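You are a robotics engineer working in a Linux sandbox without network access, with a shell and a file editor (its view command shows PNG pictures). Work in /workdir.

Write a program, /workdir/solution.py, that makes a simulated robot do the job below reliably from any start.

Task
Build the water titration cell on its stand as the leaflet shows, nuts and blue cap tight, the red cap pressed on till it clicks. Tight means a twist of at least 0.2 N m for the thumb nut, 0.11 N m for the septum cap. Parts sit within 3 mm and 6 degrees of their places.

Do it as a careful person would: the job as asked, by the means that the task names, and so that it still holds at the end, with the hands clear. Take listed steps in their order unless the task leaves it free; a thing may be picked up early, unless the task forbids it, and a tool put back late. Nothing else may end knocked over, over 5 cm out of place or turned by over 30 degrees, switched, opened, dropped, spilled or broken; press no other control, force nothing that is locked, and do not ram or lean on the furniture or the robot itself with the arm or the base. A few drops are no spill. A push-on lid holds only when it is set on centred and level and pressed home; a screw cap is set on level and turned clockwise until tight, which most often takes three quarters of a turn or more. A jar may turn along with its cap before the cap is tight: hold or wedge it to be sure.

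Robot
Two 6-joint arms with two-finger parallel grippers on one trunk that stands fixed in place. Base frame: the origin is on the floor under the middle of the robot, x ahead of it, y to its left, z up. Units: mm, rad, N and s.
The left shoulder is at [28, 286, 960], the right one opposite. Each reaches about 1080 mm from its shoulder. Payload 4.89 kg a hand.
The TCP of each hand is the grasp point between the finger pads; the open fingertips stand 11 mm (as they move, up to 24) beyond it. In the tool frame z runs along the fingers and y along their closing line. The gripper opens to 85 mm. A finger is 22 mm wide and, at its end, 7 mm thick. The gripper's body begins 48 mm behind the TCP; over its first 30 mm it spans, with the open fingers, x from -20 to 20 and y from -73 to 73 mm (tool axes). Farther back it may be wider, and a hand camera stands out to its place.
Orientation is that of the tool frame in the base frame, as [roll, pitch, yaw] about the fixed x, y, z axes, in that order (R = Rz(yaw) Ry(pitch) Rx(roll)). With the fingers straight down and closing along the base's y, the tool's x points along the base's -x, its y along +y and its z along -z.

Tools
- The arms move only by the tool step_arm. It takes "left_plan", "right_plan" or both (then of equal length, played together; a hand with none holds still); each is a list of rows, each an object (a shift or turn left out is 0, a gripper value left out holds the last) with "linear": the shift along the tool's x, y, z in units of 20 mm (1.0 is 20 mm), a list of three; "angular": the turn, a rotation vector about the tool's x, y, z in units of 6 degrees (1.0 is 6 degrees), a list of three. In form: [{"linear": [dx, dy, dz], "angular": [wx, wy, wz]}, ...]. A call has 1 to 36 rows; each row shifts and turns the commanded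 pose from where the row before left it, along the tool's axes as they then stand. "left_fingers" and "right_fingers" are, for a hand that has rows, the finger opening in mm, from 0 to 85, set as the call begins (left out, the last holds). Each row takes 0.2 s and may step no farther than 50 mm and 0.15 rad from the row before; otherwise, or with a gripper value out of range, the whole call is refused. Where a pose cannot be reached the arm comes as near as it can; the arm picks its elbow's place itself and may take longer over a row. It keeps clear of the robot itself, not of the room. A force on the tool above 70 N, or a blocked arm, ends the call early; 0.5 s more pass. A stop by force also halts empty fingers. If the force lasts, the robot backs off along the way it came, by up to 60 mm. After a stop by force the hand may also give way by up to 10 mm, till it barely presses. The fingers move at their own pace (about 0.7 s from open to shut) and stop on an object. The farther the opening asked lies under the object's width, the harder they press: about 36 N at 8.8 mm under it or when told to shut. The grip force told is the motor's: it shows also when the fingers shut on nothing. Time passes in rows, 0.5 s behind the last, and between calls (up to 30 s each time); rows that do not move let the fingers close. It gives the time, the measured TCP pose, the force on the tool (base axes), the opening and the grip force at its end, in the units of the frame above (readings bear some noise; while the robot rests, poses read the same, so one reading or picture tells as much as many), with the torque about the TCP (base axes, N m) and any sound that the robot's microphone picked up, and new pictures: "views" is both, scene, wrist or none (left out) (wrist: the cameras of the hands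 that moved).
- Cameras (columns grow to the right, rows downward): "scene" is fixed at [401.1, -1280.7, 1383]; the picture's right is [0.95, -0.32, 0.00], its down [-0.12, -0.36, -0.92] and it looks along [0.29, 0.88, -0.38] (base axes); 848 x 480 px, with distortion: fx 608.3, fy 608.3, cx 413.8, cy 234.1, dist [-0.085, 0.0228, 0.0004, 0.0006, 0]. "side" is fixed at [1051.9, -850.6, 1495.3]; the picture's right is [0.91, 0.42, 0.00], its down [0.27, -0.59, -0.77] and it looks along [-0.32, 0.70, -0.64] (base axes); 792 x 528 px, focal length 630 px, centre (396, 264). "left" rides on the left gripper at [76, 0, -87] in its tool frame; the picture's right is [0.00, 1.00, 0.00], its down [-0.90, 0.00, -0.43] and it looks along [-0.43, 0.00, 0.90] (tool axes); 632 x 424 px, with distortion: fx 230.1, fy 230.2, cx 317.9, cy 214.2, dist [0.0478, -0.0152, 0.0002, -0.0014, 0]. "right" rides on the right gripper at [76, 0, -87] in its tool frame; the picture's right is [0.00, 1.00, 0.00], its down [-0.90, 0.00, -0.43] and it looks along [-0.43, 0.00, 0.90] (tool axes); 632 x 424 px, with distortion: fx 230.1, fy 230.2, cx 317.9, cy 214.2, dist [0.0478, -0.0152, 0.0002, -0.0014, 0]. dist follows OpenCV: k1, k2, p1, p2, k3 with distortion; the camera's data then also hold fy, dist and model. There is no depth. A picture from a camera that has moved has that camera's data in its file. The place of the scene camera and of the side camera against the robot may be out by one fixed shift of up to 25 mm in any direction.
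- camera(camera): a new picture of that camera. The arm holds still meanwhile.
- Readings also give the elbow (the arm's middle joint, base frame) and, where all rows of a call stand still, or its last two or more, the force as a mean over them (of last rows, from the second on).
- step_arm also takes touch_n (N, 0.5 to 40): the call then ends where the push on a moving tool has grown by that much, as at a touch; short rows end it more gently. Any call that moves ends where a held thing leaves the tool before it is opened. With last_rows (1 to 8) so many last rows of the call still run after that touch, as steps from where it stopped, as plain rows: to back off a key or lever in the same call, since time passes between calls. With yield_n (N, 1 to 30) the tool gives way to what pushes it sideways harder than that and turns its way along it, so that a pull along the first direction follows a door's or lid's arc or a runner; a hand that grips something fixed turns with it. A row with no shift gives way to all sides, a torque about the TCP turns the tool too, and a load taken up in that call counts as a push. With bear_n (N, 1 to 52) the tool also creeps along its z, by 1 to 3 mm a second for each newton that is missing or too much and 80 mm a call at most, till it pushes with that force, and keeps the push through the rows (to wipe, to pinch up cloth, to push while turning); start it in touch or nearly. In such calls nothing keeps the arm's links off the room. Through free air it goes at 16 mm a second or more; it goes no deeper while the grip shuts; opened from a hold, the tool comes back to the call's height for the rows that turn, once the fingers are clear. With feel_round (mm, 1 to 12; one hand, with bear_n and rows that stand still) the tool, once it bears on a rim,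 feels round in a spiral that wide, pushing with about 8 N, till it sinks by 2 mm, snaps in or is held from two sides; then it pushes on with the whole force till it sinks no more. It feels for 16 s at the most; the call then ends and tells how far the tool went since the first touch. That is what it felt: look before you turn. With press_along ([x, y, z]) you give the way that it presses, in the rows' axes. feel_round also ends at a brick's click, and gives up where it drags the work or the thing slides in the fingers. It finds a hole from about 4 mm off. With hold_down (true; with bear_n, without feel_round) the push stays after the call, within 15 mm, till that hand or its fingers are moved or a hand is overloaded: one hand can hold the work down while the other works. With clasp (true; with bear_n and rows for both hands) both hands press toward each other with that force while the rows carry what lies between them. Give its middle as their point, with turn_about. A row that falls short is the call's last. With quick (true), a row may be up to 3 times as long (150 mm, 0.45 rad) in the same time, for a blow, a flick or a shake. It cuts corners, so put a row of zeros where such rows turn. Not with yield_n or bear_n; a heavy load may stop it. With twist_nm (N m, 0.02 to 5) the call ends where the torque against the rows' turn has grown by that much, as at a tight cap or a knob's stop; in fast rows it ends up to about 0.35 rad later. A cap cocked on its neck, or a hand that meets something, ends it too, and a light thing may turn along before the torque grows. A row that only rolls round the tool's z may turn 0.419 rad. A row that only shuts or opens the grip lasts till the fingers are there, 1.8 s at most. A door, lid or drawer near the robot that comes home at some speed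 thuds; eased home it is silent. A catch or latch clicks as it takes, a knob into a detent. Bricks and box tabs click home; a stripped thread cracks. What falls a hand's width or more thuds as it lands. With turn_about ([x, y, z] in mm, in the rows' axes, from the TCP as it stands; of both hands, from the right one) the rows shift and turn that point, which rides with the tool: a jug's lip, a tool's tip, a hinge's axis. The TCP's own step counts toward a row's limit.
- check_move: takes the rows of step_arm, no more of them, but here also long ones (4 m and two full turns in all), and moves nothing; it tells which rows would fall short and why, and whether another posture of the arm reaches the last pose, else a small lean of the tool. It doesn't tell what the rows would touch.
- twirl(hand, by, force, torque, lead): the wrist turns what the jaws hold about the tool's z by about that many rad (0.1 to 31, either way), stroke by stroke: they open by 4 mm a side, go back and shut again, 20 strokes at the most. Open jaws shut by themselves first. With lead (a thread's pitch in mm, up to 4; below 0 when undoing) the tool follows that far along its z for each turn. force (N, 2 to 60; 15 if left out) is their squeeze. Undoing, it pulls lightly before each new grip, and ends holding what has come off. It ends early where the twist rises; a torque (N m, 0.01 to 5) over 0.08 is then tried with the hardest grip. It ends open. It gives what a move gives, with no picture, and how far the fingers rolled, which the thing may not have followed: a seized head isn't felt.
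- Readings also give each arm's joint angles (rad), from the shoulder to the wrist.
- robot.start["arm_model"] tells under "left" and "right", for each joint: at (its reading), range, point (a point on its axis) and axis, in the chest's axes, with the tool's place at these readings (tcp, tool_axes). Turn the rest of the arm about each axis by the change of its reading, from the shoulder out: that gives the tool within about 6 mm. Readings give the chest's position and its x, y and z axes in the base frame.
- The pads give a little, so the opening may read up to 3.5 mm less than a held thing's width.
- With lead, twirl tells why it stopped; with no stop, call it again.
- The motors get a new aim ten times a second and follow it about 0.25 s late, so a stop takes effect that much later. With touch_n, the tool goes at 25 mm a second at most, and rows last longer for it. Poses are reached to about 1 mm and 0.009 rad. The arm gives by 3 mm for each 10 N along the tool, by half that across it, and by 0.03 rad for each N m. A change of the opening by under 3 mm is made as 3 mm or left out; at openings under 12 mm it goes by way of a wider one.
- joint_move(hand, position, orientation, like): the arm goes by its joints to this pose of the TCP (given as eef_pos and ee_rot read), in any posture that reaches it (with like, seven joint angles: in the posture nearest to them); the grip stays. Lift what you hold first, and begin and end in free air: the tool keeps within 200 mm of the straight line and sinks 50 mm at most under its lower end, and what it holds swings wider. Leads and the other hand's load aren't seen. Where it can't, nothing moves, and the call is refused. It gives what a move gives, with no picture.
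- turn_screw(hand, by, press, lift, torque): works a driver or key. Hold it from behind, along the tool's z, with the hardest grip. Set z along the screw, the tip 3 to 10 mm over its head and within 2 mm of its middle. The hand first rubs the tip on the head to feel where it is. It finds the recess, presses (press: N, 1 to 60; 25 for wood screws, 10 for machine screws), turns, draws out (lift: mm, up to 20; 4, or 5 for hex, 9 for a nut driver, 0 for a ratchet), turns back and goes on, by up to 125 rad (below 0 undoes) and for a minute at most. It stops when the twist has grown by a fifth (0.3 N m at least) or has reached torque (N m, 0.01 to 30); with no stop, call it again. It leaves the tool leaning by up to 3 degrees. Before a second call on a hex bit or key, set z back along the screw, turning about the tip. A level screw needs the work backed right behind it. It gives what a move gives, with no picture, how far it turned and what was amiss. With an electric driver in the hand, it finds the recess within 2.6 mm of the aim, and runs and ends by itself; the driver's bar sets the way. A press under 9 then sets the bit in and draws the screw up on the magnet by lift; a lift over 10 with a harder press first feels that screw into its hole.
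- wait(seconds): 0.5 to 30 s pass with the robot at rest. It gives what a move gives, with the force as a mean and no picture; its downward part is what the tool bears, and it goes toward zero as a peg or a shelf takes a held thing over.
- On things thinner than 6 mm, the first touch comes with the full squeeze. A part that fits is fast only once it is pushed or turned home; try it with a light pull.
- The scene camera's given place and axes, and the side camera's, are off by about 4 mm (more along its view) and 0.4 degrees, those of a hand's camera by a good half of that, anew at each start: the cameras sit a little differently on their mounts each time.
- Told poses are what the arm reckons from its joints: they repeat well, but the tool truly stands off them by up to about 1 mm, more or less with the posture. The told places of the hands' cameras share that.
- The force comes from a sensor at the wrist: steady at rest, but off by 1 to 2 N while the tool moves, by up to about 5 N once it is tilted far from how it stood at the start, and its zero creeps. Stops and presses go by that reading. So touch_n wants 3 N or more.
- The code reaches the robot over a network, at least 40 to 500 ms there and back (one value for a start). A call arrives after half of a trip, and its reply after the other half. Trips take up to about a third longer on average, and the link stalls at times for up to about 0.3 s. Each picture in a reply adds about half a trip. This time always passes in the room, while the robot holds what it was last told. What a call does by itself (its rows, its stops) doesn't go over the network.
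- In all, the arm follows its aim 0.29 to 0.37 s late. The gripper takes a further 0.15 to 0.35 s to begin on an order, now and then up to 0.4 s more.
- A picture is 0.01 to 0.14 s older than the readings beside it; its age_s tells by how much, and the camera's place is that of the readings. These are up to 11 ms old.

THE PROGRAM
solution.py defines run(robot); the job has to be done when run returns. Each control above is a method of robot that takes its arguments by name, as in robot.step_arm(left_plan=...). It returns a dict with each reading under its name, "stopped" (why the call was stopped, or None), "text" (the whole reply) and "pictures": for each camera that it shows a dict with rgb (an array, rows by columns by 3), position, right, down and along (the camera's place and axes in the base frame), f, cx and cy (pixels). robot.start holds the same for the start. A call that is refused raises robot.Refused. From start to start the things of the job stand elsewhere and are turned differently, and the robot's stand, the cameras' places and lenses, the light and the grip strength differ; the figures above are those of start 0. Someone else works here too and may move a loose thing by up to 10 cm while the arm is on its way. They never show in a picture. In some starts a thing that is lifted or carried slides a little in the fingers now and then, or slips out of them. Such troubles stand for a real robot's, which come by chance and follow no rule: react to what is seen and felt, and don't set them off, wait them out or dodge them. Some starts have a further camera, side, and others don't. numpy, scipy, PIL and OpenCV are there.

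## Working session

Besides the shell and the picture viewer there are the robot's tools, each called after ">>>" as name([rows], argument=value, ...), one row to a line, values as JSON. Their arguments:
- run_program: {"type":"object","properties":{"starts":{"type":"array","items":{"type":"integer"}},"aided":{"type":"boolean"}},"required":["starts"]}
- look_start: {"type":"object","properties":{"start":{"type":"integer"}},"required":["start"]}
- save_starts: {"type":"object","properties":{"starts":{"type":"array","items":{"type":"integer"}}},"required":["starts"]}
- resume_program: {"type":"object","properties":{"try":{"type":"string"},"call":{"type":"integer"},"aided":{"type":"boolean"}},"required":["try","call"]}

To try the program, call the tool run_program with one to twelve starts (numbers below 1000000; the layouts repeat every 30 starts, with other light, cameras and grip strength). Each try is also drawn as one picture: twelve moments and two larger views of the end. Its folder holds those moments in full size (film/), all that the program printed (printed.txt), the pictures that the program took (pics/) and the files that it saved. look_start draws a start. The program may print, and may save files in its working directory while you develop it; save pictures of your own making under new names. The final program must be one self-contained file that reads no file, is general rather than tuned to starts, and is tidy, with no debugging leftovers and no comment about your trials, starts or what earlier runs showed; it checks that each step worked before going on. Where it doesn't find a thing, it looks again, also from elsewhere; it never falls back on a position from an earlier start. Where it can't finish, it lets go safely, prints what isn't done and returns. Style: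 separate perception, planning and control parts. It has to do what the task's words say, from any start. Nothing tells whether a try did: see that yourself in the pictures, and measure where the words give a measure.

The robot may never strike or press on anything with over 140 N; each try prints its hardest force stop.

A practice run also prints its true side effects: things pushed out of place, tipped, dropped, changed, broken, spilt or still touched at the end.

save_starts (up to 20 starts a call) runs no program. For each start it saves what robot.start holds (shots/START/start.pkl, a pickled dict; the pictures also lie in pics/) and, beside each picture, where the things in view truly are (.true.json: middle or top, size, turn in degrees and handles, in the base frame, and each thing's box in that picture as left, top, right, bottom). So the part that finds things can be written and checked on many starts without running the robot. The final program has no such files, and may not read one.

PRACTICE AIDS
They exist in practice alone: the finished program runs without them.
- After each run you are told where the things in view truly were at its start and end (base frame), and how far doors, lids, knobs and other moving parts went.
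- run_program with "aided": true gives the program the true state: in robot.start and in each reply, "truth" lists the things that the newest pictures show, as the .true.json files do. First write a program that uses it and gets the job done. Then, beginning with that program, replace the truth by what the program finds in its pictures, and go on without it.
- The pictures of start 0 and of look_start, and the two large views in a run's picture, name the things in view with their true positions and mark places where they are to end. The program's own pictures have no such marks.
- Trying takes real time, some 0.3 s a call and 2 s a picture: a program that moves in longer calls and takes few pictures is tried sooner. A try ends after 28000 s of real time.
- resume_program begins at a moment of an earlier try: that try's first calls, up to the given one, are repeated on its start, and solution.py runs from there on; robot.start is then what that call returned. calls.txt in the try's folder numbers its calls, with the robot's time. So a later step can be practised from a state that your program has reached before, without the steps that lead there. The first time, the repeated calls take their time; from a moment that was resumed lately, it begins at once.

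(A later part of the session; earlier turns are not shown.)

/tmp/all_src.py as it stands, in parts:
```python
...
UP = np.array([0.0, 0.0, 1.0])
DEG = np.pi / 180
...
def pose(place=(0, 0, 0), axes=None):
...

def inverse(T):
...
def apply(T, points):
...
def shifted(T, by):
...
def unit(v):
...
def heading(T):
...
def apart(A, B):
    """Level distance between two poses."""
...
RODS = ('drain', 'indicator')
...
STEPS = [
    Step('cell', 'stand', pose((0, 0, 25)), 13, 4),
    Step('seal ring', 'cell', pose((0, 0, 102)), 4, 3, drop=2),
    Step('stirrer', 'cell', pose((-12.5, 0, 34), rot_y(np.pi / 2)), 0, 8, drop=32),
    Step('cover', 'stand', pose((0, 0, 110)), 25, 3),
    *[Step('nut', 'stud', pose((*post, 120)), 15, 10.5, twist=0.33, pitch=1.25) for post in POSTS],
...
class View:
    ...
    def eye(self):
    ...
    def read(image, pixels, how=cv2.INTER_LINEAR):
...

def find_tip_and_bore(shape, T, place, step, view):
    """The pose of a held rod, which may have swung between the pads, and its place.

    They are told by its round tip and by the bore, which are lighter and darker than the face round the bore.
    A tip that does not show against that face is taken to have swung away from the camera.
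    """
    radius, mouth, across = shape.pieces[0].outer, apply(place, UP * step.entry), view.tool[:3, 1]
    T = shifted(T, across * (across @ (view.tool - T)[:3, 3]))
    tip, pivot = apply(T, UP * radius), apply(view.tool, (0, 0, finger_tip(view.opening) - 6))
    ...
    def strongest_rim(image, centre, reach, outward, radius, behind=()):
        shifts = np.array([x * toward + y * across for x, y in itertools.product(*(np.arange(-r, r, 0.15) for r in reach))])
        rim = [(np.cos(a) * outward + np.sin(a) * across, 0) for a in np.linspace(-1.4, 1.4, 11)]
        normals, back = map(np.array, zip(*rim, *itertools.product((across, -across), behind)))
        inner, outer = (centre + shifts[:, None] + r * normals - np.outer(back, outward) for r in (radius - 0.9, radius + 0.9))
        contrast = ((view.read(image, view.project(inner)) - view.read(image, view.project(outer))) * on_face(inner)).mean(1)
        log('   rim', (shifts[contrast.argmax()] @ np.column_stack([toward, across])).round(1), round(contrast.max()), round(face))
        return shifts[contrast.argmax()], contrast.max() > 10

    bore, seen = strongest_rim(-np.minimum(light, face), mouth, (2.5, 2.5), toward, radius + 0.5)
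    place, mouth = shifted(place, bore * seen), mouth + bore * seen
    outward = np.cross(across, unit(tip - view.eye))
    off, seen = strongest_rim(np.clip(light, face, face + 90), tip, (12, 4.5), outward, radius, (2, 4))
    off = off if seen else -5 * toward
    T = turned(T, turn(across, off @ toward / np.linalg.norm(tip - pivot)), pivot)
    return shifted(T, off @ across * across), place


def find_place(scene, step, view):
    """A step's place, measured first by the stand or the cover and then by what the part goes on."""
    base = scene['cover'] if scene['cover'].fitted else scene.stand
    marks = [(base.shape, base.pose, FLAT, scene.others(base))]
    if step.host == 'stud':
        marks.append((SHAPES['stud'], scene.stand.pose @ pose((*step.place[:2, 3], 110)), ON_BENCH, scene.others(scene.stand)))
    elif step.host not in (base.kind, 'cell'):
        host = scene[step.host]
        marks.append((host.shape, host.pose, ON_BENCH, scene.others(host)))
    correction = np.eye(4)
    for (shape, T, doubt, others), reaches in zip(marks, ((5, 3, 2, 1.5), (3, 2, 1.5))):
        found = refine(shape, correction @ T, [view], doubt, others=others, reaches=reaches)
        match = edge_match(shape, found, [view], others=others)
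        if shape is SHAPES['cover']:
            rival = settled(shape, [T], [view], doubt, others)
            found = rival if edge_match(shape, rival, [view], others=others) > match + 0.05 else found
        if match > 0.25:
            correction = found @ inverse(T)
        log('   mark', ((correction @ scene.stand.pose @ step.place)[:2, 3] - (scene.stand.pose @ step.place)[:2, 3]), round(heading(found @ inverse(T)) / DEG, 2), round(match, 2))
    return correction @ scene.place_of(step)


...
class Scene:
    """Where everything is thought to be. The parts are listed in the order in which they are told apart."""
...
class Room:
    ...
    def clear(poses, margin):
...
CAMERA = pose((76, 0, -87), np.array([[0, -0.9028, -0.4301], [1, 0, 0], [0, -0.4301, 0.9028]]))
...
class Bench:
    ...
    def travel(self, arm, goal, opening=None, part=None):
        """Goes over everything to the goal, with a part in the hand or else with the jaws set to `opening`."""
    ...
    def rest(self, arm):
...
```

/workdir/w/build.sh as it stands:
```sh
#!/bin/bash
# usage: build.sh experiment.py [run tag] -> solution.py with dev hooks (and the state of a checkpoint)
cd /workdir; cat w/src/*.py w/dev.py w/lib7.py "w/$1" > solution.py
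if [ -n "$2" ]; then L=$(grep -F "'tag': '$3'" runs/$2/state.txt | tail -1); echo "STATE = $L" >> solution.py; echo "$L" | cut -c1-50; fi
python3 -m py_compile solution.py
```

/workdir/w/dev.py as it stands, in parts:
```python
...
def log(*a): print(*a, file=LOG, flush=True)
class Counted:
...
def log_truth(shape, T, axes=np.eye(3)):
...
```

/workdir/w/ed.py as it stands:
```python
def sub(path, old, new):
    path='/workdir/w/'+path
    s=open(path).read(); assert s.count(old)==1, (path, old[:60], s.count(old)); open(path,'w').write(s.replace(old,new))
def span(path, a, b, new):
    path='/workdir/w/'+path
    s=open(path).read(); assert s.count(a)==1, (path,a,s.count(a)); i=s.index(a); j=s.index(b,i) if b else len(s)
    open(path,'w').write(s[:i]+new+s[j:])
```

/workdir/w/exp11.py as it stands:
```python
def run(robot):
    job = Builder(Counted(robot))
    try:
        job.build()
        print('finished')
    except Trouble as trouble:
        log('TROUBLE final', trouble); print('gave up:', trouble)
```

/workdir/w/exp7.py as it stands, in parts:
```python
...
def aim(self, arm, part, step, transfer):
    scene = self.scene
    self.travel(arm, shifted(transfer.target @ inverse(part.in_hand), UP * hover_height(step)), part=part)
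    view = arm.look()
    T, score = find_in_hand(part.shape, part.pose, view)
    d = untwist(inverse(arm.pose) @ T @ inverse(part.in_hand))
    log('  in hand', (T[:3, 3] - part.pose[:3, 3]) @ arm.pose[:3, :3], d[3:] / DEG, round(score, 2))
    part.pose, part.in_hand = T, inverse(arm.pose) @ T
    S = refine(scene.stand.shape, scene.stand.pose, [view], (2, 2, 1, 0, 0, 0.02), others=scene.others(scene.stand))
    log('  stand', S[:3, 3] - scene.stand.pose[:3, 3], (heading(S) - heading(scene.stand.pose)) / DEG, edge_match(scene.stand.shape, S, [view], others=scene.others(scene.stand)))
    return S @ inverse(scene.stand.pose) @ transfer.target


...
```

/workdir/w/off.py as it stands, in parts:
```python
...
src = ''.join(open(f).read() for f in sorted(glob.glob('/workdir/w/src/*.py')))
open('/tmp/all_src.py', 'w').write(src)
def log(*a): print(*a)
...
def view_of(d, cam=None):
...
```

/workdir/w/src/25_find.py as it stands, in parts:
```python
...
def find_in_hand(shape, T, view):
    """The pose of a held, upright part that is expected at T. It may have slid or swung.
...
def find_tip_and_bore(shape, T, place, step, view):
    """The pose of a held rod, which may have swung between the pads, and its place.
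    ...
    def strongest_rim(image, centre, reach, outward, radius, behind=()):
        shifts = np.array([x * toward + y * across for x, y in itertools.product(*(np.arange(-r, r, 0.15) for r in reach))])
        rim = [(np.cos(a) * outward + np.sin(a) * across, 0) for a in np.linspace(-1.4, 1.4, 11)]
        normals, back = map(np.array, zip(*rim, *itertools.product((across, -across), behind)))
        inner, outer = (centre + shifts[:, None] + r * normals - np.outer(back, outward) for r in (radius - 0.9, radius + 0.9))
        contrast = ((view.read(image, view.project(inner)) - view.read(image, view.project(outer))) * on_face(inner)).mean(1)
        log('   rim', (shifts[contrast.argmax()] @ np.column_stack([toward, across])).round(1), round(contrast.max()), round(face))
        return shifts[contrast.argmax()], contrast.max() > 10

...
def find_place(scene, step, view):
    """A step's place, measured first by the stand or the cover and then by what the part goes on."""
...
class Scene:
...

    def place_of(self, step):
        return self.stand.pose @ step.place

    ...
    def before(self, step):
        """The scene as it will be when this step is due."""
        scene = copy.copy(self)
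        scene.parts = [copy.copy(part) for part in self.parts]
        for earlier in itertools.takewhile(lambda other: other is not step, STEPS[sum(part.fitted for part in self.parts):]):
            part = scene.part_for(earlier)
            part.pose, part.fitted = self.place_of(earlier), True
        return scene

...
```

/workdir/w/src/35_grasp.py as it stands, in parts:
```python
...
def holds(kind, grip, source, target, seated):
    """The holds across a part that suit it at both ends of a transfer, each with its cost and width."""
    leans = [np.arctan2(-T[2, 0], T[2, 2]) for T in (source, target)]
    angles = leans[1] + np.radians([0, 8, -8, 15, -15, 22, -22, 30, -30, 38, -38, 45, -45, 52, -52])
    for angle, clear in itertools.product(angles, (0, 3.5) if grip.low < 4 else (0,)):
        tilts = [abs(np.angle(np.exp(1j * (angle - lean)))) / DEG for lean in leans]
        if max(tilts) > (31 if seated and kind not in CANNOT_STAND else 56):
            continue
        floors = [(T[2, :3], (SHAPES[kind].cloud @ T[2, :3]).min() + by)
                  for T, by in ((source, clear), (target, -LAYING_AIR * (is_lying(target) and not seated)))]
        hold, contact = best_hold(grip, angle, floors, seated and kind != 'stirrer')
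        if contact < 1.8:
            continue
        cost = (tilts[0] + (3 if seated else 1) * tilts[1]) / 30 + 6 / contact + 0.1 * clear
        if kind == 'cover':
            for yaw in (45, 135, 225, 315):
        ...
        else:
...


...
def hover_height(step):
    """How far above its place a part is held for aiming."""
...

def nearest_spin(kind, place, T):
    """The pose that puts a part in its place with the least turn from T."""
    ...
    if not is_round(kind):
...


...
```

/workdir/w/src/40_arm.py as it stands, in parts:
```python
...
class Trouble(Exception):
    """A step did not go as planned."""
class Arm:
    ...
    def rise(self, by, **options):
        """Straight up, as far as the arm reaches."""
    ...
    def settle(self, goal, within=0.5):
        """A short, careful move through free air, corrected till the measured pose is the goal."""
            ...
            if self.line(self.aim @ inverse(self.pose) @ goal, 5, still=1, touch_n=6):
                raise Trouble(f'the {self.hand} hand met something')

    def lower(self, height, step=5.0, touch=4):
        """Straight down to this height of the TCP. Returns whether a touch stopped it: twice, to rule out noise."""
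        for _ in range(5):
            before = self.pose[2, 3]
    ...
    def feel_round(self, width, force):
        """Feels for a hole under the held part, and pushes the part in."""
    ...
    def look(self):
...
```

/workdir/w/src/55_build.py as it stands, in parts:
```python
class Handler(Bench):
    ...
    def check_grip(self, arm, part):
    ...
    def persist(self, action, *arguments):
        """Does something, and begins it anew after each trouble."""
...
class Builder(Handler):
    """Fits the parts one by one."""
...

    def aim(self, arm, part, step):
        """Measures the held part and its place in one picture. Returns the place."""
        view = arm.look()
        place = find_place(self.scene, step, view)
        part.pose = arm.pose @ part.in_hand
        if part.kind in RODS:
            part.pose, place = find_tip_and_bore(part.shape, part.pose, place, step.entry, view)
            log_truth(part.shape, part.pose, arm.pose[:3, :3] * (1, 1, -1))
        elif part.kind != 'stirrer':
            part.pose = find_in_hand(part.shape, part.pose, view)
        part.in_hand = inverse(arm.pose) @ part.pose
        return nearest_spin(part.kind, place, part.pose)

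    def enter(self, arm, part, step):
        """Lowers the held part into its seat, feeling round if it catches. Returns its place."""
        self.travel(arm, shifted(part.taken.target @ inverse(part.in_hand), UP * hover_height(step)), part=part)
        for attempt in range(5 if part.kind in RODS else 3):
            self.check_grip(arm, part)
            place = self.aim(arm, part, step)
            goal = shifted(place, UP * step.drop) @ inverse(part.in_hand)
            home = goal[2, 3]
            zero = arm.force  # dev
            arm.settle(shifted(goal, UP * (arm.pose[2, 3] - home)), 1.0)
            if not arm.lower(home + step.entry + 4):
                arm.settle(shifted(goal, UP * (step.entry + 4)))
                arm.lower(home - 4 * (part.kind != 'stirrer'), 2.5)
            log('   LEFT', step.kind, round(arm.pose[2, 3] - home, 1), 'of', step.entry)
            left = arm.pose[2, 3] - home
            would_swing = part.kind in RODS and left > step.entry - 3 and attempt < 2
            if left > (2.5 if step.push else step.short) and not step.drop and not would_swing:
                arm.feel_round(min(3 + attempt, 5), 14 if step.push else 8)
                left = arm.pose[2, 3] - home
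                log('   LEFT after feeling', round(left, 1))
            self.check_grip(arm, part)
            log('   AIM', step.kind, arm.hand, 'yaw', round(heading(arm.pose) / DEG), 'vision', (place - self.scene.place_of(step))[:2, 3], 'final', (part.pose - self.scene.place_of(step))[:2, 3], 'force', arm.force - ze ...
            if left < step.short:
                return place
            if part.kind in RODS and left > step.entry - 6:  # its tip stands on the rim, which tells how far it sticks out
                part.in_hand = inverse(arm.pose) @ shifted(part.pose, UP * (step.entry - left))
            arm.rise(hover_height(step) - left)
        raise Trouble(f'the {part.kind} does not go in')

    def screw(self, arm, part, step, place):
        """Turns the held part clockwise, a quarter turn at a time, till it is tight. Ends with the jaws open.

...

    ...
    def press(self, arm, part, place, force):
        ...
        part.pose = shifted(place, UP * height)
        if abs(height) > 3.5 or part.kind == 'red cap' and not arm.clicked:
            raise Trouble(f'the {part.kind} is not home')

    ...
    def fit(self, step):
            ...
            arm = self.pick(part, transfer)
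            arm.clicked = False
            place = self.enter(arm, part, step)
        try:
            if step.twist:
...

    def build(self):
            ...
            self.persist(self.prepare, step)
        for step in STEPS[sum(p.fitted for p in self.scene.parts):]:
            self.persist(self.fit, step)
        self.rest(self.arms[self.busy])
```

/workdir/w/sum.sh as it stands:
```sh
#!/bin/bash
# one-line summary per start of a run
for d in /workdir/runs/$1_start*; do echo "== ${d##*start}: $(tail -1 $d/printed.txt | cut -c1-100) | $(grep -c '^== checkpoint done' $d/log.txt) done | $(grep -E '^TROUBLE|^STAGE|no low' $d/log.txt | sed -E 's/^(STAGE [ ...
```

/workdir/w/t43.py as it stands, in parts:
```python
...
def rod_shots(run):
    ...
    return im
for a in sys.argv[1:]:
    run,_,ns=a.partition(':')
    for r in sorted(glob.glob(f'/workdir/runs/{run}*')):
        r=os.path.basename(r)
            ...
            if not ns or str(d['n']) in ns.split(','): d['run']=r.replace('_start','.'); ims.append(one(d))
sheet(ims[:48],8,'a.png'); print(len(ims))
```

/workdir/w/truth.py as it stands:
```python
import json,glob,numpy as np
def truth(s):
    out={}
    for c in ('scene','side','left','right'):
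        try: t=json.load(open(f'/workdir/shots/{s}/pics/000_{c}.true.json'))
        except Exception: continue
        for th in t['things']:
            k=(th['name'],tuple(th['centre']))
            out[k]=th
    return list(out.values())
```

View /workdir/w/a.png

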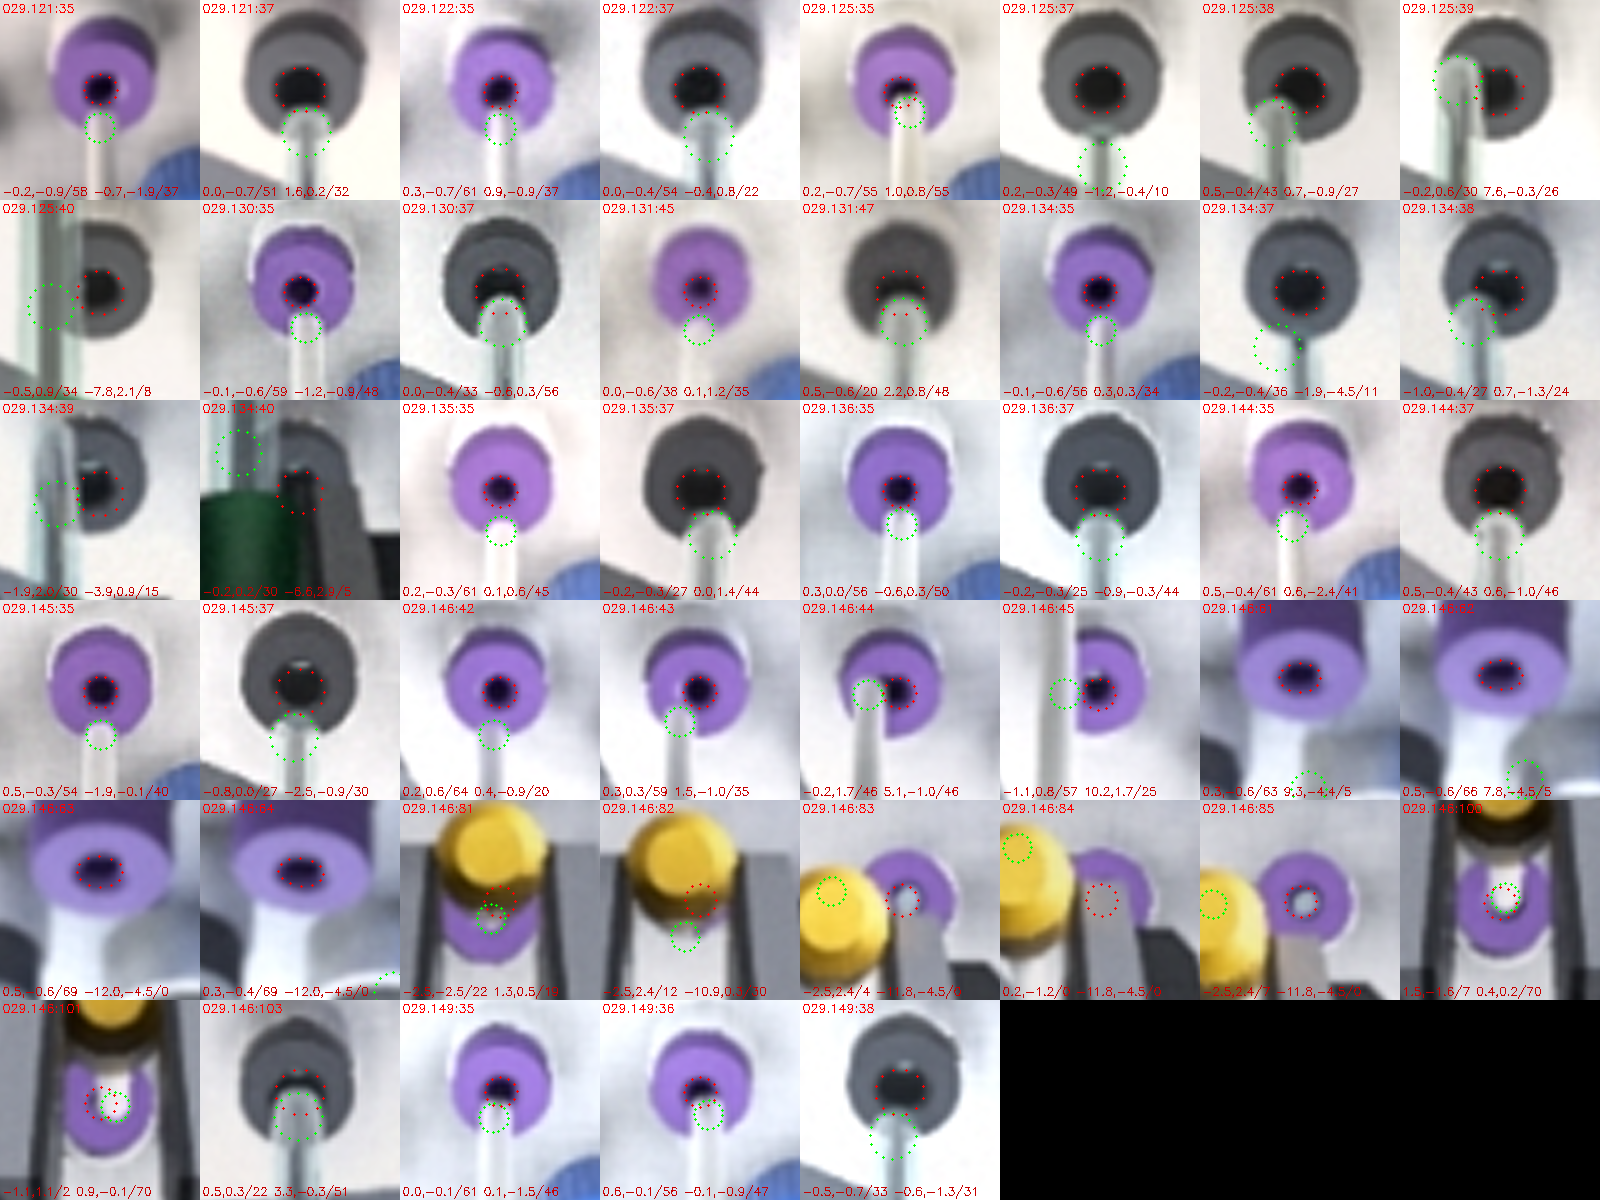

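```bash
cd /workdir/w && python3 - <<'E'
from ed import *
sub('src/25_find.py', 'contrast.max() > 10', 'contrast.max() > 14')
span('src/55_build.py', '    def aim(self, arm, part, step):', '    def screw(self', '''    def aim(self, arm, part, step):
        """Measures the held part and its place in one picture. Returns the place."""
        view = arm.look()
        place = find_place(self.scene, step, view)
        self.check_grip(arm, part)
        if part.kind in RODS:
            part.pose, place = find_tip_and_bore(part.shape, part.pose, place, step, view)
            log_truth(part.shape, part.pose, arm.pose[:3, :3] * (1, 1, -1))
        elif part.kind != 'stirrer':
            part.pose = find_in_hand(part.shape, part.pose, view)
        part.in_hand = inverse(arm.pose) @ part.pose
        return nearest_spin(part.kind, place, part.pose)

    def aim_rod(self, arm, part, step, place):
        """Holds a rod's tip in front of its bore and measures both, till the tip shows where it was expected."""
        for _ in range(5):
            arm.settle(sighting(part, step, place), 1.2)
            expected = part.in_hand
            place = self.aim(arm, part, step)
            if apart(part.pose, arm.pose @ expected) < 2.5:
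                return place
        raise Trouble(f'the tip of the {part.kind} cannot be seen')

    @staticmethod
    def descend(arm, part, step, place):
        """Brings the held part over a place and lowers it till it touches. Returns the TCP's height at that place."""
        goal = shifted(place, UP * step.drop) @ inverse(part.in_hand)
        home = goal[2, 3]
        arm.settle(shifted(goal, UP * (arm.pose[2, 3] - home)), 1.0)
        if not arm.lower(home + step.entry + 4):
            arm.settle(shifted(goal, UP * (step.entry + 4)))
            arm.lower(home - 4 * (part.kind != 'stirrer'), 2.5)
        log('   LEFT', step.kind, round(arm.pose[2, 3] - home, 1), 'of', step.entry)
        return home

    def enter(self, arm, part, step):
        """Lowers the held part into its seat, feeling round if it catches. Returns its place."""
        for width in (3, 4, 5):
            place = self.aim(arm, part, step)
            home = self.descend(arm, part, step, place)
            if arm.pose[2, 3] - home > (2.5 if step.push else step.short) and not step.drop:
                arm.feel_round(width, 14 if step.push else 8)
                log('   LEFT after feeling', round(arm.pose[2, 3] - home, 1))
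            self.check_grip(arm, part)
            log('   AIM', step.kind, arm.hand, 'yaw', round(heading(arm.pose) / DEG), 'vision', (place - self.scene.place_of(step))[:2, 3], 'final', (part.pose - self.scene.place_of(step))[:2, 3])
            if arm.pose[2, 3] - home < step.short:
                return place
            arm.rise(home + hover_height(step) - arm.pose[2, 3])
        raise Trouble(f'the {part.kind} does not go in')

    def enter_rod(self, arm, part, step):
        """Like `enter`. A rod would swing between the pads if it were pushed before it is well inside its bore."""
        place = part.taken.target
        for aside in (0, 0, 1.8, -1.8, 0):
            place = self.aim_rod(arm, part, step, place)
            home = self.descend(arm, part, step, shifted(place, aside * np.cross(UP, arm.pose[:3, 1])))
            if 2.5 < arm.pose[2, 3] - home < 25:
                arm.feel_round(3, 14)
                log('   LEFT after feeling', round(arm.pose[2, 3] - home, 1))
            self.check_grip(arm, part)
            left = arm.pose[2, 3] - home
            if left < step.short:
                return place
            if left > step.entry - 6:  # its tip stands on the rim, which tells how far it sticks out
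                part.in_hand = inverse(arm.pose) @ shifted(part.pose, UP * (step.entry - left))
            arm.rise(hover_height(step) - left)
        raise Trouble(f'the {part.kind} does not go in')

''')
sub('src/55_build.py', '''            arm.clicked = False
            place = self.enter(arm, part, step)
''', '''            self.travel(arm, shifted(transfer.target @ inverse(part.in_hand), UP * hover_height(step)), part=part)
            self.check_grip(arm, part)
            arm.clicked = False
            place = (self.enter_rod if part.kind in RODS else self.enter)(arm, part, step)
''')
sub('src/35_grasp.py', '''def nearest_spin(''', '''def sighting(part, step, place):
    """The tool's pose in which its camera sees a held rod's tip reach to just short of the middle of the bore."""
    radius, mouth = part.shape.pieces[0].outer, apply(place, UP * step.entry)
    rod = shifted(place, UP * hover_height(step))
    tool, tip = rod @ inverse(part.in_hand), apply(rod, UP * radius)
    sight = unit(tip - apply(tool, CAMERA[:3, 3]))
    landing = tip + sight * (mouth - tip)[2] / sight[2]
    return shifted(tool, mouth + unit(sight * (1, 1, 0)) * (1.5 - radius / sight[2]) - landing)


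def nearest_spin(''')
sub('src/35_grasp.py', '''        if contact < 1.8:
            continue
''', '''        eye = apply(hold, CAMERA[:3, 3])
        if contact < 1.8 or seated and kind in RODS and abs(eye[0]) < 0.12 * eye[2]:  # a rod's head must not hide its tip
            continue
''')
sub('src/40_arm.py', '''                raise Trouble(f'the {self.hand} hand met something')
''', '''                raise Trouble(f'the {self.hand} hand met something')
        if np.linalg.norm(self.pose[:3, 3] - goal[:3, 3]) > 3:
            self.aim = self.pose
            raise Trouble(f'the {self.hand} arm does not reach')
''')
E
./build.sh exp11.py; for s in 121 122 125 130 131 134 135 136 144 145 146 149; do echo -n "$s: "; grep "checkpoint done9" ../runs/029_start$s/log.txt; done; cat exp12.py | head -40
```

```text
121: == checkpoint done9 call 877 cpu 87
122: == checkpoint done9 call 700 cpu 85
125: == checkpoint done9 call 775 cpu 70
130: == checkpoint done9 call 588 cpu 74
131: == checkpoint done9 call 745 cpu 87
134: == checkpoint done9 call 678 cpu 98
135: == checkpoint done9 call 477 cpu 91
136: == checkpoint done9 call 547 cpu 78
144: == checkpoint done9 call 618 cpu 89
145: == checkpoint done9 call 899 cpu 100
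146: == checkpoint done9 call 740 cpu 80
149: == checkpoint done9 call 555 cpu 86
TRIES = 1
def run(robot):
    job = Builder(Counted(robot)); JOB[0] = job
    rng = np.random.default_rng(int(abs(robot.start['left_eef_pos'][1]) * 10))
    job.survey(); checkpoint(job, 'survey')
    order = [STEPS[i] for i in (14, 4, 7, 8, 9, 6, 2, 10, 11, 13, 14, 4, 7, 12, 1, 3, 0)]
    for n, step in enumerate(order):
        part = job.scene.part_for(step)
        try:
            transfer = job.persist(job.plan, part, step)
            arm = job.pick(part, transfer)
            goal = shifted(part.taken.target @ inverse(part.in_hand), UP * hover_height(step))
            way = route(job.room(arm, part), arm.hand, arm.aim, goal, round(arm.opening), apply(inverse(arm.pose), part.cloud))
            k = int(rng.uniform(0.15, 0.6) * len(way)) + 1
            arm.play(way[:k])
            log('DROP', step.kind, 'from', apply(arm.pose @ part.in_hand, part.shape.middle).round(), 'call', CALLS[0])
            arm.play(way[k:k + 4], fingers=arm.opening + 8)
            arm.jaws(0)
            job.persist_in_recovering()
            job.find(part)
            ts = [t for t in Counted.truth if t.get('name') == TRUE_NAMES[step.kind]]
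            log('LANDED', step.kind, 'found', part.middle.round(), round(np.arccos(part.pose[2, 2]) / DEG), 'true', [(t['centre'], t.get('tilt')) for t in ts], 'shot', SHOT[0])
            checkpoint(job, f'landed{n}')
            job.persist(job.plan, part, step)
            log('READY', step.kind)
        except Trouble as trouble:
            log('FAILED', step.kind, trouble)
            try: job.persist_in_recovering()
            except Trouble as trouble: log('FAILED recovering', trouble)
            if part.pose is None: part.fitted = True
    job.rest(job.arms[job.busy])
```

```bash
cd /workdir/w && python3 - <<'E'
from ed import *
sub('src/55_build.py', '''        place = find_place(self.scene, step, view)
        self.check_grip(arm, part)
''', '''        self.check_grip(arm, part)
        place = find_place(self.scene, step, view)
''')
E
./build.sh exp11.py 029_start134 done9
```

```text
{'tag': 'done9', 'call': 678, 'things': [{'kind': 
```

>>> resume_program(try="029_start134", call=678, aided=true)

```text
start 134: the program ran to its end; ended at 1951 s after 138 calls; force stops 0; side effects: none; picture: runs/030_start134/film.png
truly, at the start (base frame, mm): titration cell middle [881.0, 219.0, 780.0], turned 169.0 degrees; cell stirrer middle [638.0, -68.0, 745.0], turned 21.0 degrees; seal ring middle [822.0, 374.0, 744.0], turned 97.0 degrees; cell cover middle [635.0, 264.0, 752.0], turned 75.0 degrees; septum middle [864.0, -286.0, 771.0], turned -90.0 degrees; electrode bush middle [656.0, -264.0, 752.0], turned 178.0 degrees; bored stopper middle [862.0, -356.0, 751.0], turned -90.0 degrees; indicator electrode middle [912.0, -263.0, 794.0], turned -90.0 degrees; drain tube middle [911.0, -309.0, 788.0], turned -90.0 degrees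; generator electrode middle [790.0, -157.0, 783.0], turned 47.0 degrees; drying tube middle [683.0, -344.0, 775.0], turned 139.0 degrees; thumb nut middle [873.0, -29.0, 747.0], turned 84.0 degrees; thumb nut middle [920.0, 4.0, 747.0], turned 22.0 degrees; septum cap middle [902.0, 72.0, 750.0], turned -171.0 degrees; drying tube cap middle [594.0, -78.0, 746.0], turned -23.0 degrees
truly, at the end (base frame, mm): titration cell middle [770.0, 21.0, 806.0], turned 154.0 degrees; cell stirrer middle [769.0, 22.0, 775.0], turned -90.0 degrees; seal ring middle [770.0, 20.0, 846.0], turned 66.0 degrees; cell cover middle [770.0, 20.0, 862.0], turned -90.0 degrees; septum middle [749.0, 41.0, 875.0], turned -60.0 degrees; electrode bush middle [790.0, 0.0, 872.0], turned -168.0 degrees; bored stopper middle [749.0, 0.0, 873.0], turned 76.0 degrees; indicator electrode middle [790.0, 0.0, 867.0], turned -75.0 degrees; drain tube middle [749.0, 0.0, 858.0], turned -31.0 degrees; generator electrode middle [790.0, 41.0, 857.0], turned 76.0 degrees; drying tube middle [790.0, 41.0, 917.0], turned 169.0 degrees; thumb nut middle [800.0, -52.0, 868.0], turned -7.0 degrees; thumb nut middle [800.0, 92.0, 868.0], turned 91.0 degrees; septum cap middle [749.0, 41.0, 876.0], turned -98.0 degrees; drying tube cap middle [790.0, 41.0, 951.0], turned -8.0 degrees
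finished
```

```bash
cd /workdir/w && grep -E "^PLAN|rim|TRUE|LEFT|TOP|TROUBLE" ../runs/030_start134/log.txt | head -30 | cut -c1-120; python3 t43.py 030; grep -h "TOP" ../runs/029_*/log.txt | awk '{print $2, $3, $4}' | sed -E 's/ \[.*//' | python3 -c "
import sys,collections
cur=None; D=collections.defaultdict(list); last={}
rows=[]
for l in sys.stdin:
    w=l.split()
    if w[0] in('pressed','harder'): rows[-1].append(float(w[1]))
    else: rows.append([' '.join(x for x in w if x[0].isalpha()), *[float(x) for x in w if not x[0].isalpha()]])
for r in rows:
    if len(r)>1: D[r[0]].append(r[-1])
for k,v in D.items(): print(k, sorted(v))
"
```

```text
PLAN drain right 2.0 tilt [0, 0] hold [ 0.   0.  96.6] 22
   rim [ 0.6 -0.7] 54 112
   rim [-1.  -1.3] 41 112
   TRUE drain [ 1.4  2.7 -0.1] tilt 2
   LEFT drain 0.5 of 70
   TOP drain 0.3
   TOP pressed -0.1 [-1.97 -0.37 24.  ] False
PLAN indicator right 1.7 tilt [2, 0] hold [ 0.    0.   97.51] 24
   rim [ 0.2 -0.1] 33 94
   rim [-3.   0.6] 28 94
   TRUE indicator [0.7 0.7 0.7] tilt 1
   rim [-0.2 -0.4] 32 96
   rim [0.4 0.3] 38 96
   TRUE indicator [0.1 1.5 0.2] tilt 1
   LEFT indicator 0.1 of 68
   TOP indicator 0.0
   TOP pressed -0.2 [-0.17  0.43 22.52] False
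PLAN generator right 3.5 tilt [0, 0] hold [ 0.    0.   89.74] 38
   TRUE generator [ 0.9  1.4 -0.2] tilt 1
   LEFT generator 0.2 of 60
   TOP generator -0.0
   TOP pressed -0.1 [ 0.11  0.18 23.55] False
PLAN drying tube right 2.1 tilt [0, 0] hold [ 0.    0.   62.14] 32
   TRUE drying tube [-1.1  1.5  0.5] tilt 1
   LEFT drying tube 0.5 of 18
   TOP drying tube 0.2
   TOP pressed -0.0 [-0.51 -0.47 23.77] False
PLAN red cap left 2.7 tilt [0, 0] hold [ 0.    0.   26.09] 33
   TRUE red cap [ 0.8 -1.1  0.4] tilt 0
   LEFT red cap 1.7 of 8
3
nut [-0.6, -0.5, -0.5, -0.3, -0.3, -0.3, -0.2, -0.2, -0.2, 0.1, 0.1, 0.2, 0.2, 0.2, 0.2, 0.3, 0.3, 0.3, 0.4, 0.4, 0.6, 1.2, 1.2, 1.7]
septum [-0.8, -0.7, -0.7, -0.5, -0.5, -0.4, -0.2, -0.2, -0.1, -0.1, -0.0, -0.0]
blue cap [-0.6, -0.5, -0.4, -0.4, -0.1, -0.1, 0.1, 0.2, 0.2, 0.3, 0.4, 1.9]
stopper [-0.9, -0.9, -0.4, -0.3, -0.2, -0.2, -0.1, -0.0, -0.0, -0.0, 0.1, 0.2]
bush [-0.7, -0.6, -0.6, -0.2, -0.2, -0.2, -0.2, -0.1, 0.1, 0.1, 0.2, 0.3]
drain [-6.4, -4.4, -1.0, -0.8, -0.6, -0.6, -0.5, -0.5, -0.4, -0.2, -0.2, -0.1, -0.1, 0.9]
indicator [-5.1, -4.6, -0.9, -0.7, -0.6, -0.6, -0.5, -0.4, -0.1, -0.1, -0.0, -0.0]
generator [-0.6, -0.5, -0.4, -0.3, -0.2, 0.1, 0.3, 0.3, 0.4, 0.7]
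drying tube [-0.7, -0.6, -0.1, -0.1, 0.2, 0.2, 0.3, 0.5, 0.5, 0.7]
red cap [-1.2, -1.2, -0.8, -0.8, -0.7, -0.4, -0.4, -0.3, 0.0, 0.2]
```

View /workdir/w/a.png

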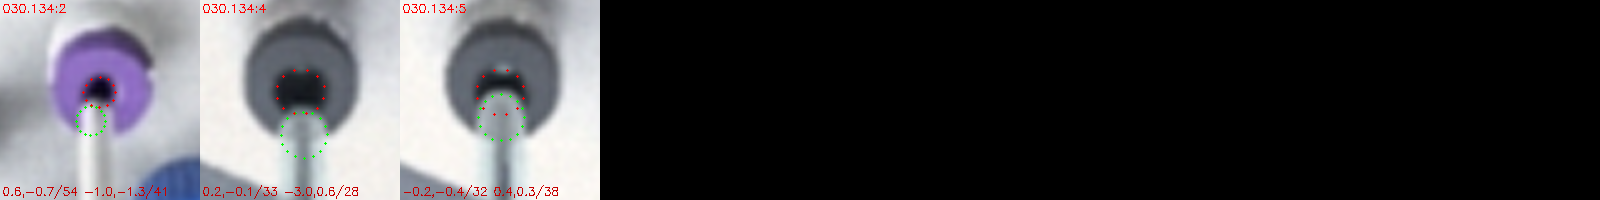

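```bash
cd /workdir/w && cat > t45.py <<'E'
from off import *
import off
exec(open('t43.py').read().split('for a in sys.argv')[0])
off.log=lambda *a: notes.append(a) if 'rim' in a[0] else None
import inspect as I
S=open('/tmp/all_src.py').read(); body=S[S.index('def find_tip_and_bore('):S.index('def find_place(')]
variants={'now':body,'w1.4':body.replace('0.9, radius + 0.9','1.4, radius + 1.4'),'cap50':body.replace('face + 90','face + 50'),
 'w1.3c60':body.replace('0.9, radius + 0.9','1.3, radius + 1.3').replace('face + 90','face + 60')}
rows=[]
for run in sys.argv[1:]:
  for r in sorted(glob.glob(f'/workdir/runs/{run}*')):
    r=os.path.basename(r)
    for d in rod_shots(r)[:3]:
        v=view_of(d); sc=Scene()
        for t,(k,T,f,ih) in zip((sc.stand,sc.leaflet,sc.holder,*sc.parts),d['things']): t.pose,t.fitted,t.in_hand=T,f,ih
        p=next(t for t in sc.parts if t.in_hand is not None); st=next(s for s in STEPS if s.kind==p.kind); p.pose=d['tool']@p.in_hand
        place=find_place(sc,st,v); out=[]
        for name,b in variants.items():
            ns=dict(vars(off)); exec(b,ns); notes.clear(); T,pl=ns['find_tip_and_bore'](p.shape,p.pose,place,st,v)
            out.append((*notes[1][1],notes[1][2],*notes[0][1],notes[0][2]))
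        print(r[:3],r[9:],d['n'],p.kind[:3],' | '.join('%4.1f %4.1f %2d b%4.1f %4.1f'%o[:5] for o in out))
E
python3 t45.py 030 029_start12 029_start13 029_start14 2>&1 | cut -c1-140
```

```text
030 134 2 dra -1.0 -1.3 41 b 0.6 -0.7 | -0.4 -1.2 55 b 0.8 -0.9 | -0.3 -1.3 31 b 0.6 -0.7 | -0.3 -1.0 42 b 0.5 -0.9
030 134 4 ind -3.0  0.6 28 b 0.2 -0.1 | -3.0  0.5 33 b 0.0  0.0 | -2.8  0.6 22 b 0.2 -0.1 | -3.0  0.6 30 b 0.3 -0.1
030 134 5 ind  0.4  0.3 38 b-0.2 -0.4 |  0.9  0.3 42 b-0.2 -0.3 |  0.6  0.2 34 b-0.2 -0.4 |  0.6  0.3 41 b-0.2 -0.3
029 121 35 dra -0.7 -1.9 37 b-0.2 -0.9 | -0.7 -2.4 48 b-0.5 -0.9 | -0.1 -2.1 29 b-0.2 -0.9 | -0.3 -2.2 38 b-0.4 -0.9
029 121 37 ind  1.6  0.2 32 b 0.0 -0.7 |  1.6  0.3 37 b 0.0 -0.4 |  1.6  0.2 25 b 0.0 -0.7 |  1.5  0.2 34 b 0.0 -0.6
029 122 35 dra  0.9 -0.9 37 b 0.3 -0.7 |  0.9 -1.2 50 b 0.2 -0.9 |  1.5 -1.0 30 b 0.3 -0.7 |  1.5 -1.0 39 b 0.2 -0.9
029 122 37 ind -0.4  0.8 22 b 0.0 -0.4 |  0.1  0.9 26 b 0.3 -0.4 | -0.3  0.6 20 b 0.0 -0.4 |  0.0  0.9 25 b 0.3 -0.4
029 125 35 dra  1.0  0.8 55 b 0.2 -0.7 |  0.7  0.5 66 b 0.3 -0.6 |  1.3  0.8 34 b 0.2 -0.7 |  1.5  0.5 48 b 0.3 -0.6
029 125 37 ind -1.2 -0.4 10 b 0.2 -0.3 | -0.7 -0.3 10 b 0.5 -0.3 | -1.2 -0.4 10 b 0.2 -0.3 | -0.9 -0.4 11 b 0.3 -0.3
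029 125 38 ind  0.7 -0.9 27 b 0.5 -0.4 |  0.9 -0.7 30 b 0.5 -0.4 |  0.7 -0.9 24 b 0.5 -0.4 |  0.9 -1.0 30 b 0.5 -0.4
029 130 35 dra -1.2 -0.9 48 b-0.1 -0.6 | -1.3 -1.2 60 b-0.1 -0.6 | -0.9 -0.7 30 b-0.1 -0.6 | -0.7 -1.0 42 b-0.1 -0.6
029 130 37 ind -0.6  0.3 56 b 0.0 -0.4 | -0.1  0.3 64 b 0.2 -0.3 |  0.1  0.3 36 b 0.0 -0.4 |  0.3  0.3 46 b 0.2 -0.4
029 131 45 dra  0.1  1.2 35 b 0.0 -0.6 |  0.4  1.1 45 b 0.3 -0.6 |  0.3  1.1 25 b 0.0 -0.6 |  0.4  1.1 36 b 0.3 -0.6
029 131 47 ind  2.2  0.8 48 b 0.5 -0.6 |  2.2  0.9 60 b 0.3 -0.4 |  2.8  0.9 31 b 0.5 -0.6 |  2.5  0.9 42 b 0.3 -0.6
029 134 35 dra  0.3  0.3 34 b-0.1 -0.6 |  0.3 -0.1 46 b-0.1 -0.7 |  0.4  0.2 29 b-0.1 -0.6 |  0.4  0.0 37 b-0.1 -0.7
029 134 37 ind -1.9 -4.5 11 b-0.2 -0.4 | -1.5 -4.0 10 b 0.0 -0.4 | -2.1 -4.2 10 b-0.2 -0.4 | -1.5 -4.2 10 b 0.0 -0.4
029 134 38 ind  0.7 -1.3 24 b-1.0 -0.4 |  1.0 -1.3 29 b-1.0 -0.6 |  1.3 -1.6 21 b-1.0 -0.4 |  1.2 -1.3 27 b-1.0 -0.7
029 135 35 dra  0.1  0.6 45 b 0.2 -0.3 |  0.1  0.8 60 b 0.2 -0.3 |  0.4  0.9 30 b 0.2 -0.3 |  0.1  0.8 40 b 0.2 -0.3
029 135 37 ind  0.0  1.4 44 b-0.2 -0.3 | -0.1  1.4 55 b-0.1 -0.1 |  0.3  1.1 29 b-0.2 -0.3 |  0.6  1.4 38 b-0.1 -0.3
029 136 35 dra -0.6  0.3 50 b 0.3  0.0 | -0.7  0.5 62 b 0.3  0.0 | -0.3  0.3 29 b 0.3  0.0 | -0.1  0.5 42 b 0.3  0.0
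029 136 37 ind -0.9 -0.3 44 b-0.2 -0.3 | -0.7 -0.1 53 b-0.4 -0.1 | -0.3 -0.1 28 b-0.2 -0.3 | -0.3 -0.1 38 b-0.4 -0.1
029 144 35 dra  0.6 -2.4 41 b 0.5 -0.4 |  0.6 -3.0 54 b 0.3 -0.6 |  1.0 -2.7 29 b 0.5 -0.4 |  0.9 -2.5 39 b 0.5 -0.6
029 144 37 ind  0.6 -1.0 46 b 0.5 -0.4 |  0.9 -1.0 56 b 0.8 -0.6 |  1.2 -1.0 27 b 0.5 -0.4 |  1.2 -1.0 37 b 0.6 -0.6
029 145 35 dra -1.9 -0.1 40 b 0.5 -0.3 | -1.3 -0.1 52 b 0.5 -0.1 | -1.3 -0.1 29 b 0.5 -0.3 | -1.5  0.0 41 b 0.3 -0.1
029 145 37 ind -2.5 -0.9 30 b-0.8  0.0 | -2.5 -0.9 36 b-0.5 -0.3 | -2.4 -0.9 21 b-0.8  0.0 | -2.4 -0.6 29 b-0.5 -0.1
029 146 42 dra  0.4 -0.9 20 b 0.2  0.6 |  0.6 -0.1 26 b 0.0  0.6 |  0.4 -0.7 19 b 0.2  0.6 |  0.6 -0.3 25 b 0.0  0.6
029 146 43 dra  1.5 -1.0 35 b 0.3  0.3 |  1.5 -1.0 42 b 0.3  0.5 |  2.1 -1.0 29 b 0.3  0.3 |  2.2 -0.9 37 b 0.3  0.5
029 146 44 dra  5.1 -1.0 46 b-0.2  1.7 |  5.2 -0.9 56 b-0.4  1.5 |  5.5 -1.0 36 b-0.2  1.7 |  5.4 -0.9 48 b-0.4  1.5
029 149 35 dra  0.1 -1.5 46 b 0.0 -0.1 |  0.3 -1.3 56 b 0.2  0.0 |  0.3 -1.5 31 b 0.0 -0.1 |  0.4 -1.0 44 b 0.0 -0.1
029 149 36 dra -0.1 -0.9 47 b 0.6 -0.1 | -0.4 -0.9 59 b 0.6 -0.3 |  0.0 -0.9 30 b 0.6 -0.1 |  0.1 -0.7 44 b 0.6 -0.3
029 149 38 ind -0.6 -1.3 31 b-0.5 -0.7 | -0.4 -1.3 38 b-0.7 -0.4 | -0.1 -1.3 22 b-0.5 -0.7 | -0.3 -1.5 31 b-0.7 -0.6
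```

```bash
cd /workdir/w && sed -e 's/Z=5;/Z=11;/; s/sheet(ims\[:48\],8/sheet(ims[:48],3/' t43.py > t43b.py && python3 t43b.py 030_start134:2 029_start121:35 029_start144:35 029_start149:35 029_start130:35 029_start122:35
```

```text
6
```

View /workdir/w/a.png

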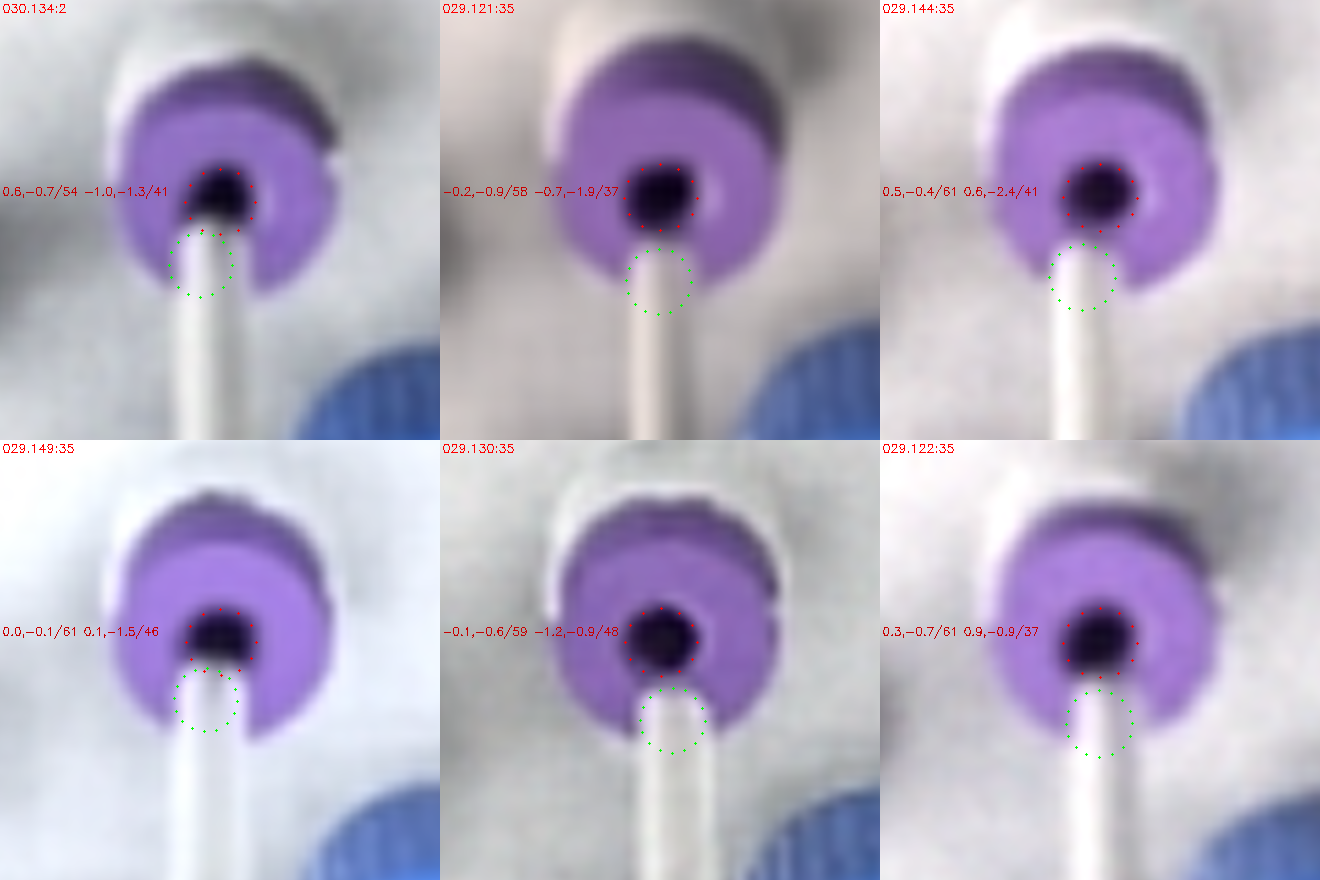

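```bash
cd /workdir/w && python3 - <<'E'
from ed import *
sub('src/55_build.py', '''        for aside in (0, 0, 1.8, -1.8, 0):
            place = self.aim_rod(arm, part, step, place)
            home = self.descend(arm, part, step, shifted(place, aside * np.cross(UP, arm.pose[:3, 1])))
''', '''        for x, y in ((0, 0), (0, 0), (0, 1.3), (0, -1.3), (1.6, 0), (-1.6, 0)):
            place, across = self.aim_rod(arm, part, step, place), arm.pose[:3, 1]
            home = self.descend(arm, part, step, shifted(place, x * np.cross(UP, across) + y * across))
''')
sub('src/55_build.py', 'if abs(height) > 3.5 or', 'if abs(height) > 3 or')
sub('src/55_build.py', '''            self.persist(self.fit, step)
        self.rest(self.arms[self.busy])
''', '''            self.persist(self.fit, step)

    def withdraw(self):
        if self.busy:
            self.rest(self.arms[self.busy])


def run(robot):
    job = Builder(robot)
    for action in (job.build, job.withdraw):
        try:
            action()
        except Trouble as trouble:
            print(f'Stopped: {trouble}.')
    missing = [step.kind for step in STEPS[job.scene.fitted_count():]]
    print('Not done: ' + ', '.join(missing) + '.' if missing else 'The cell is built.')
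''')
sub('src/55_build.py', "STEPS[sum(p.fitted for p in self.scene.parts):]", "STEPS[self.scene.fitted_count():]")
sub('src/25_find.py', "STEPS[sum(part.fitted for part in self.parts):]", "STEPS[self.fitted_count():]")
sub('src/25_find.py', "    def place_of(self, step):", '''    def fitted_count(self):
        return sum(part.fitted for part in self.parts)

    def place_of(self, step):''')
open('exp11.py','w').write('''_run = run
def run(robot): _run(Counted(robot))
''')
E
./build.sh exp11.py; cat sum.sh >/dev/null; python3 -c "import pyflakes" 2>&1
```

```text
Traceback (most recent call last):
  File "<string>", line 1, in <module>
    import pyflakes
ModuleNotFoundError: No module named 'pyflakes'
```

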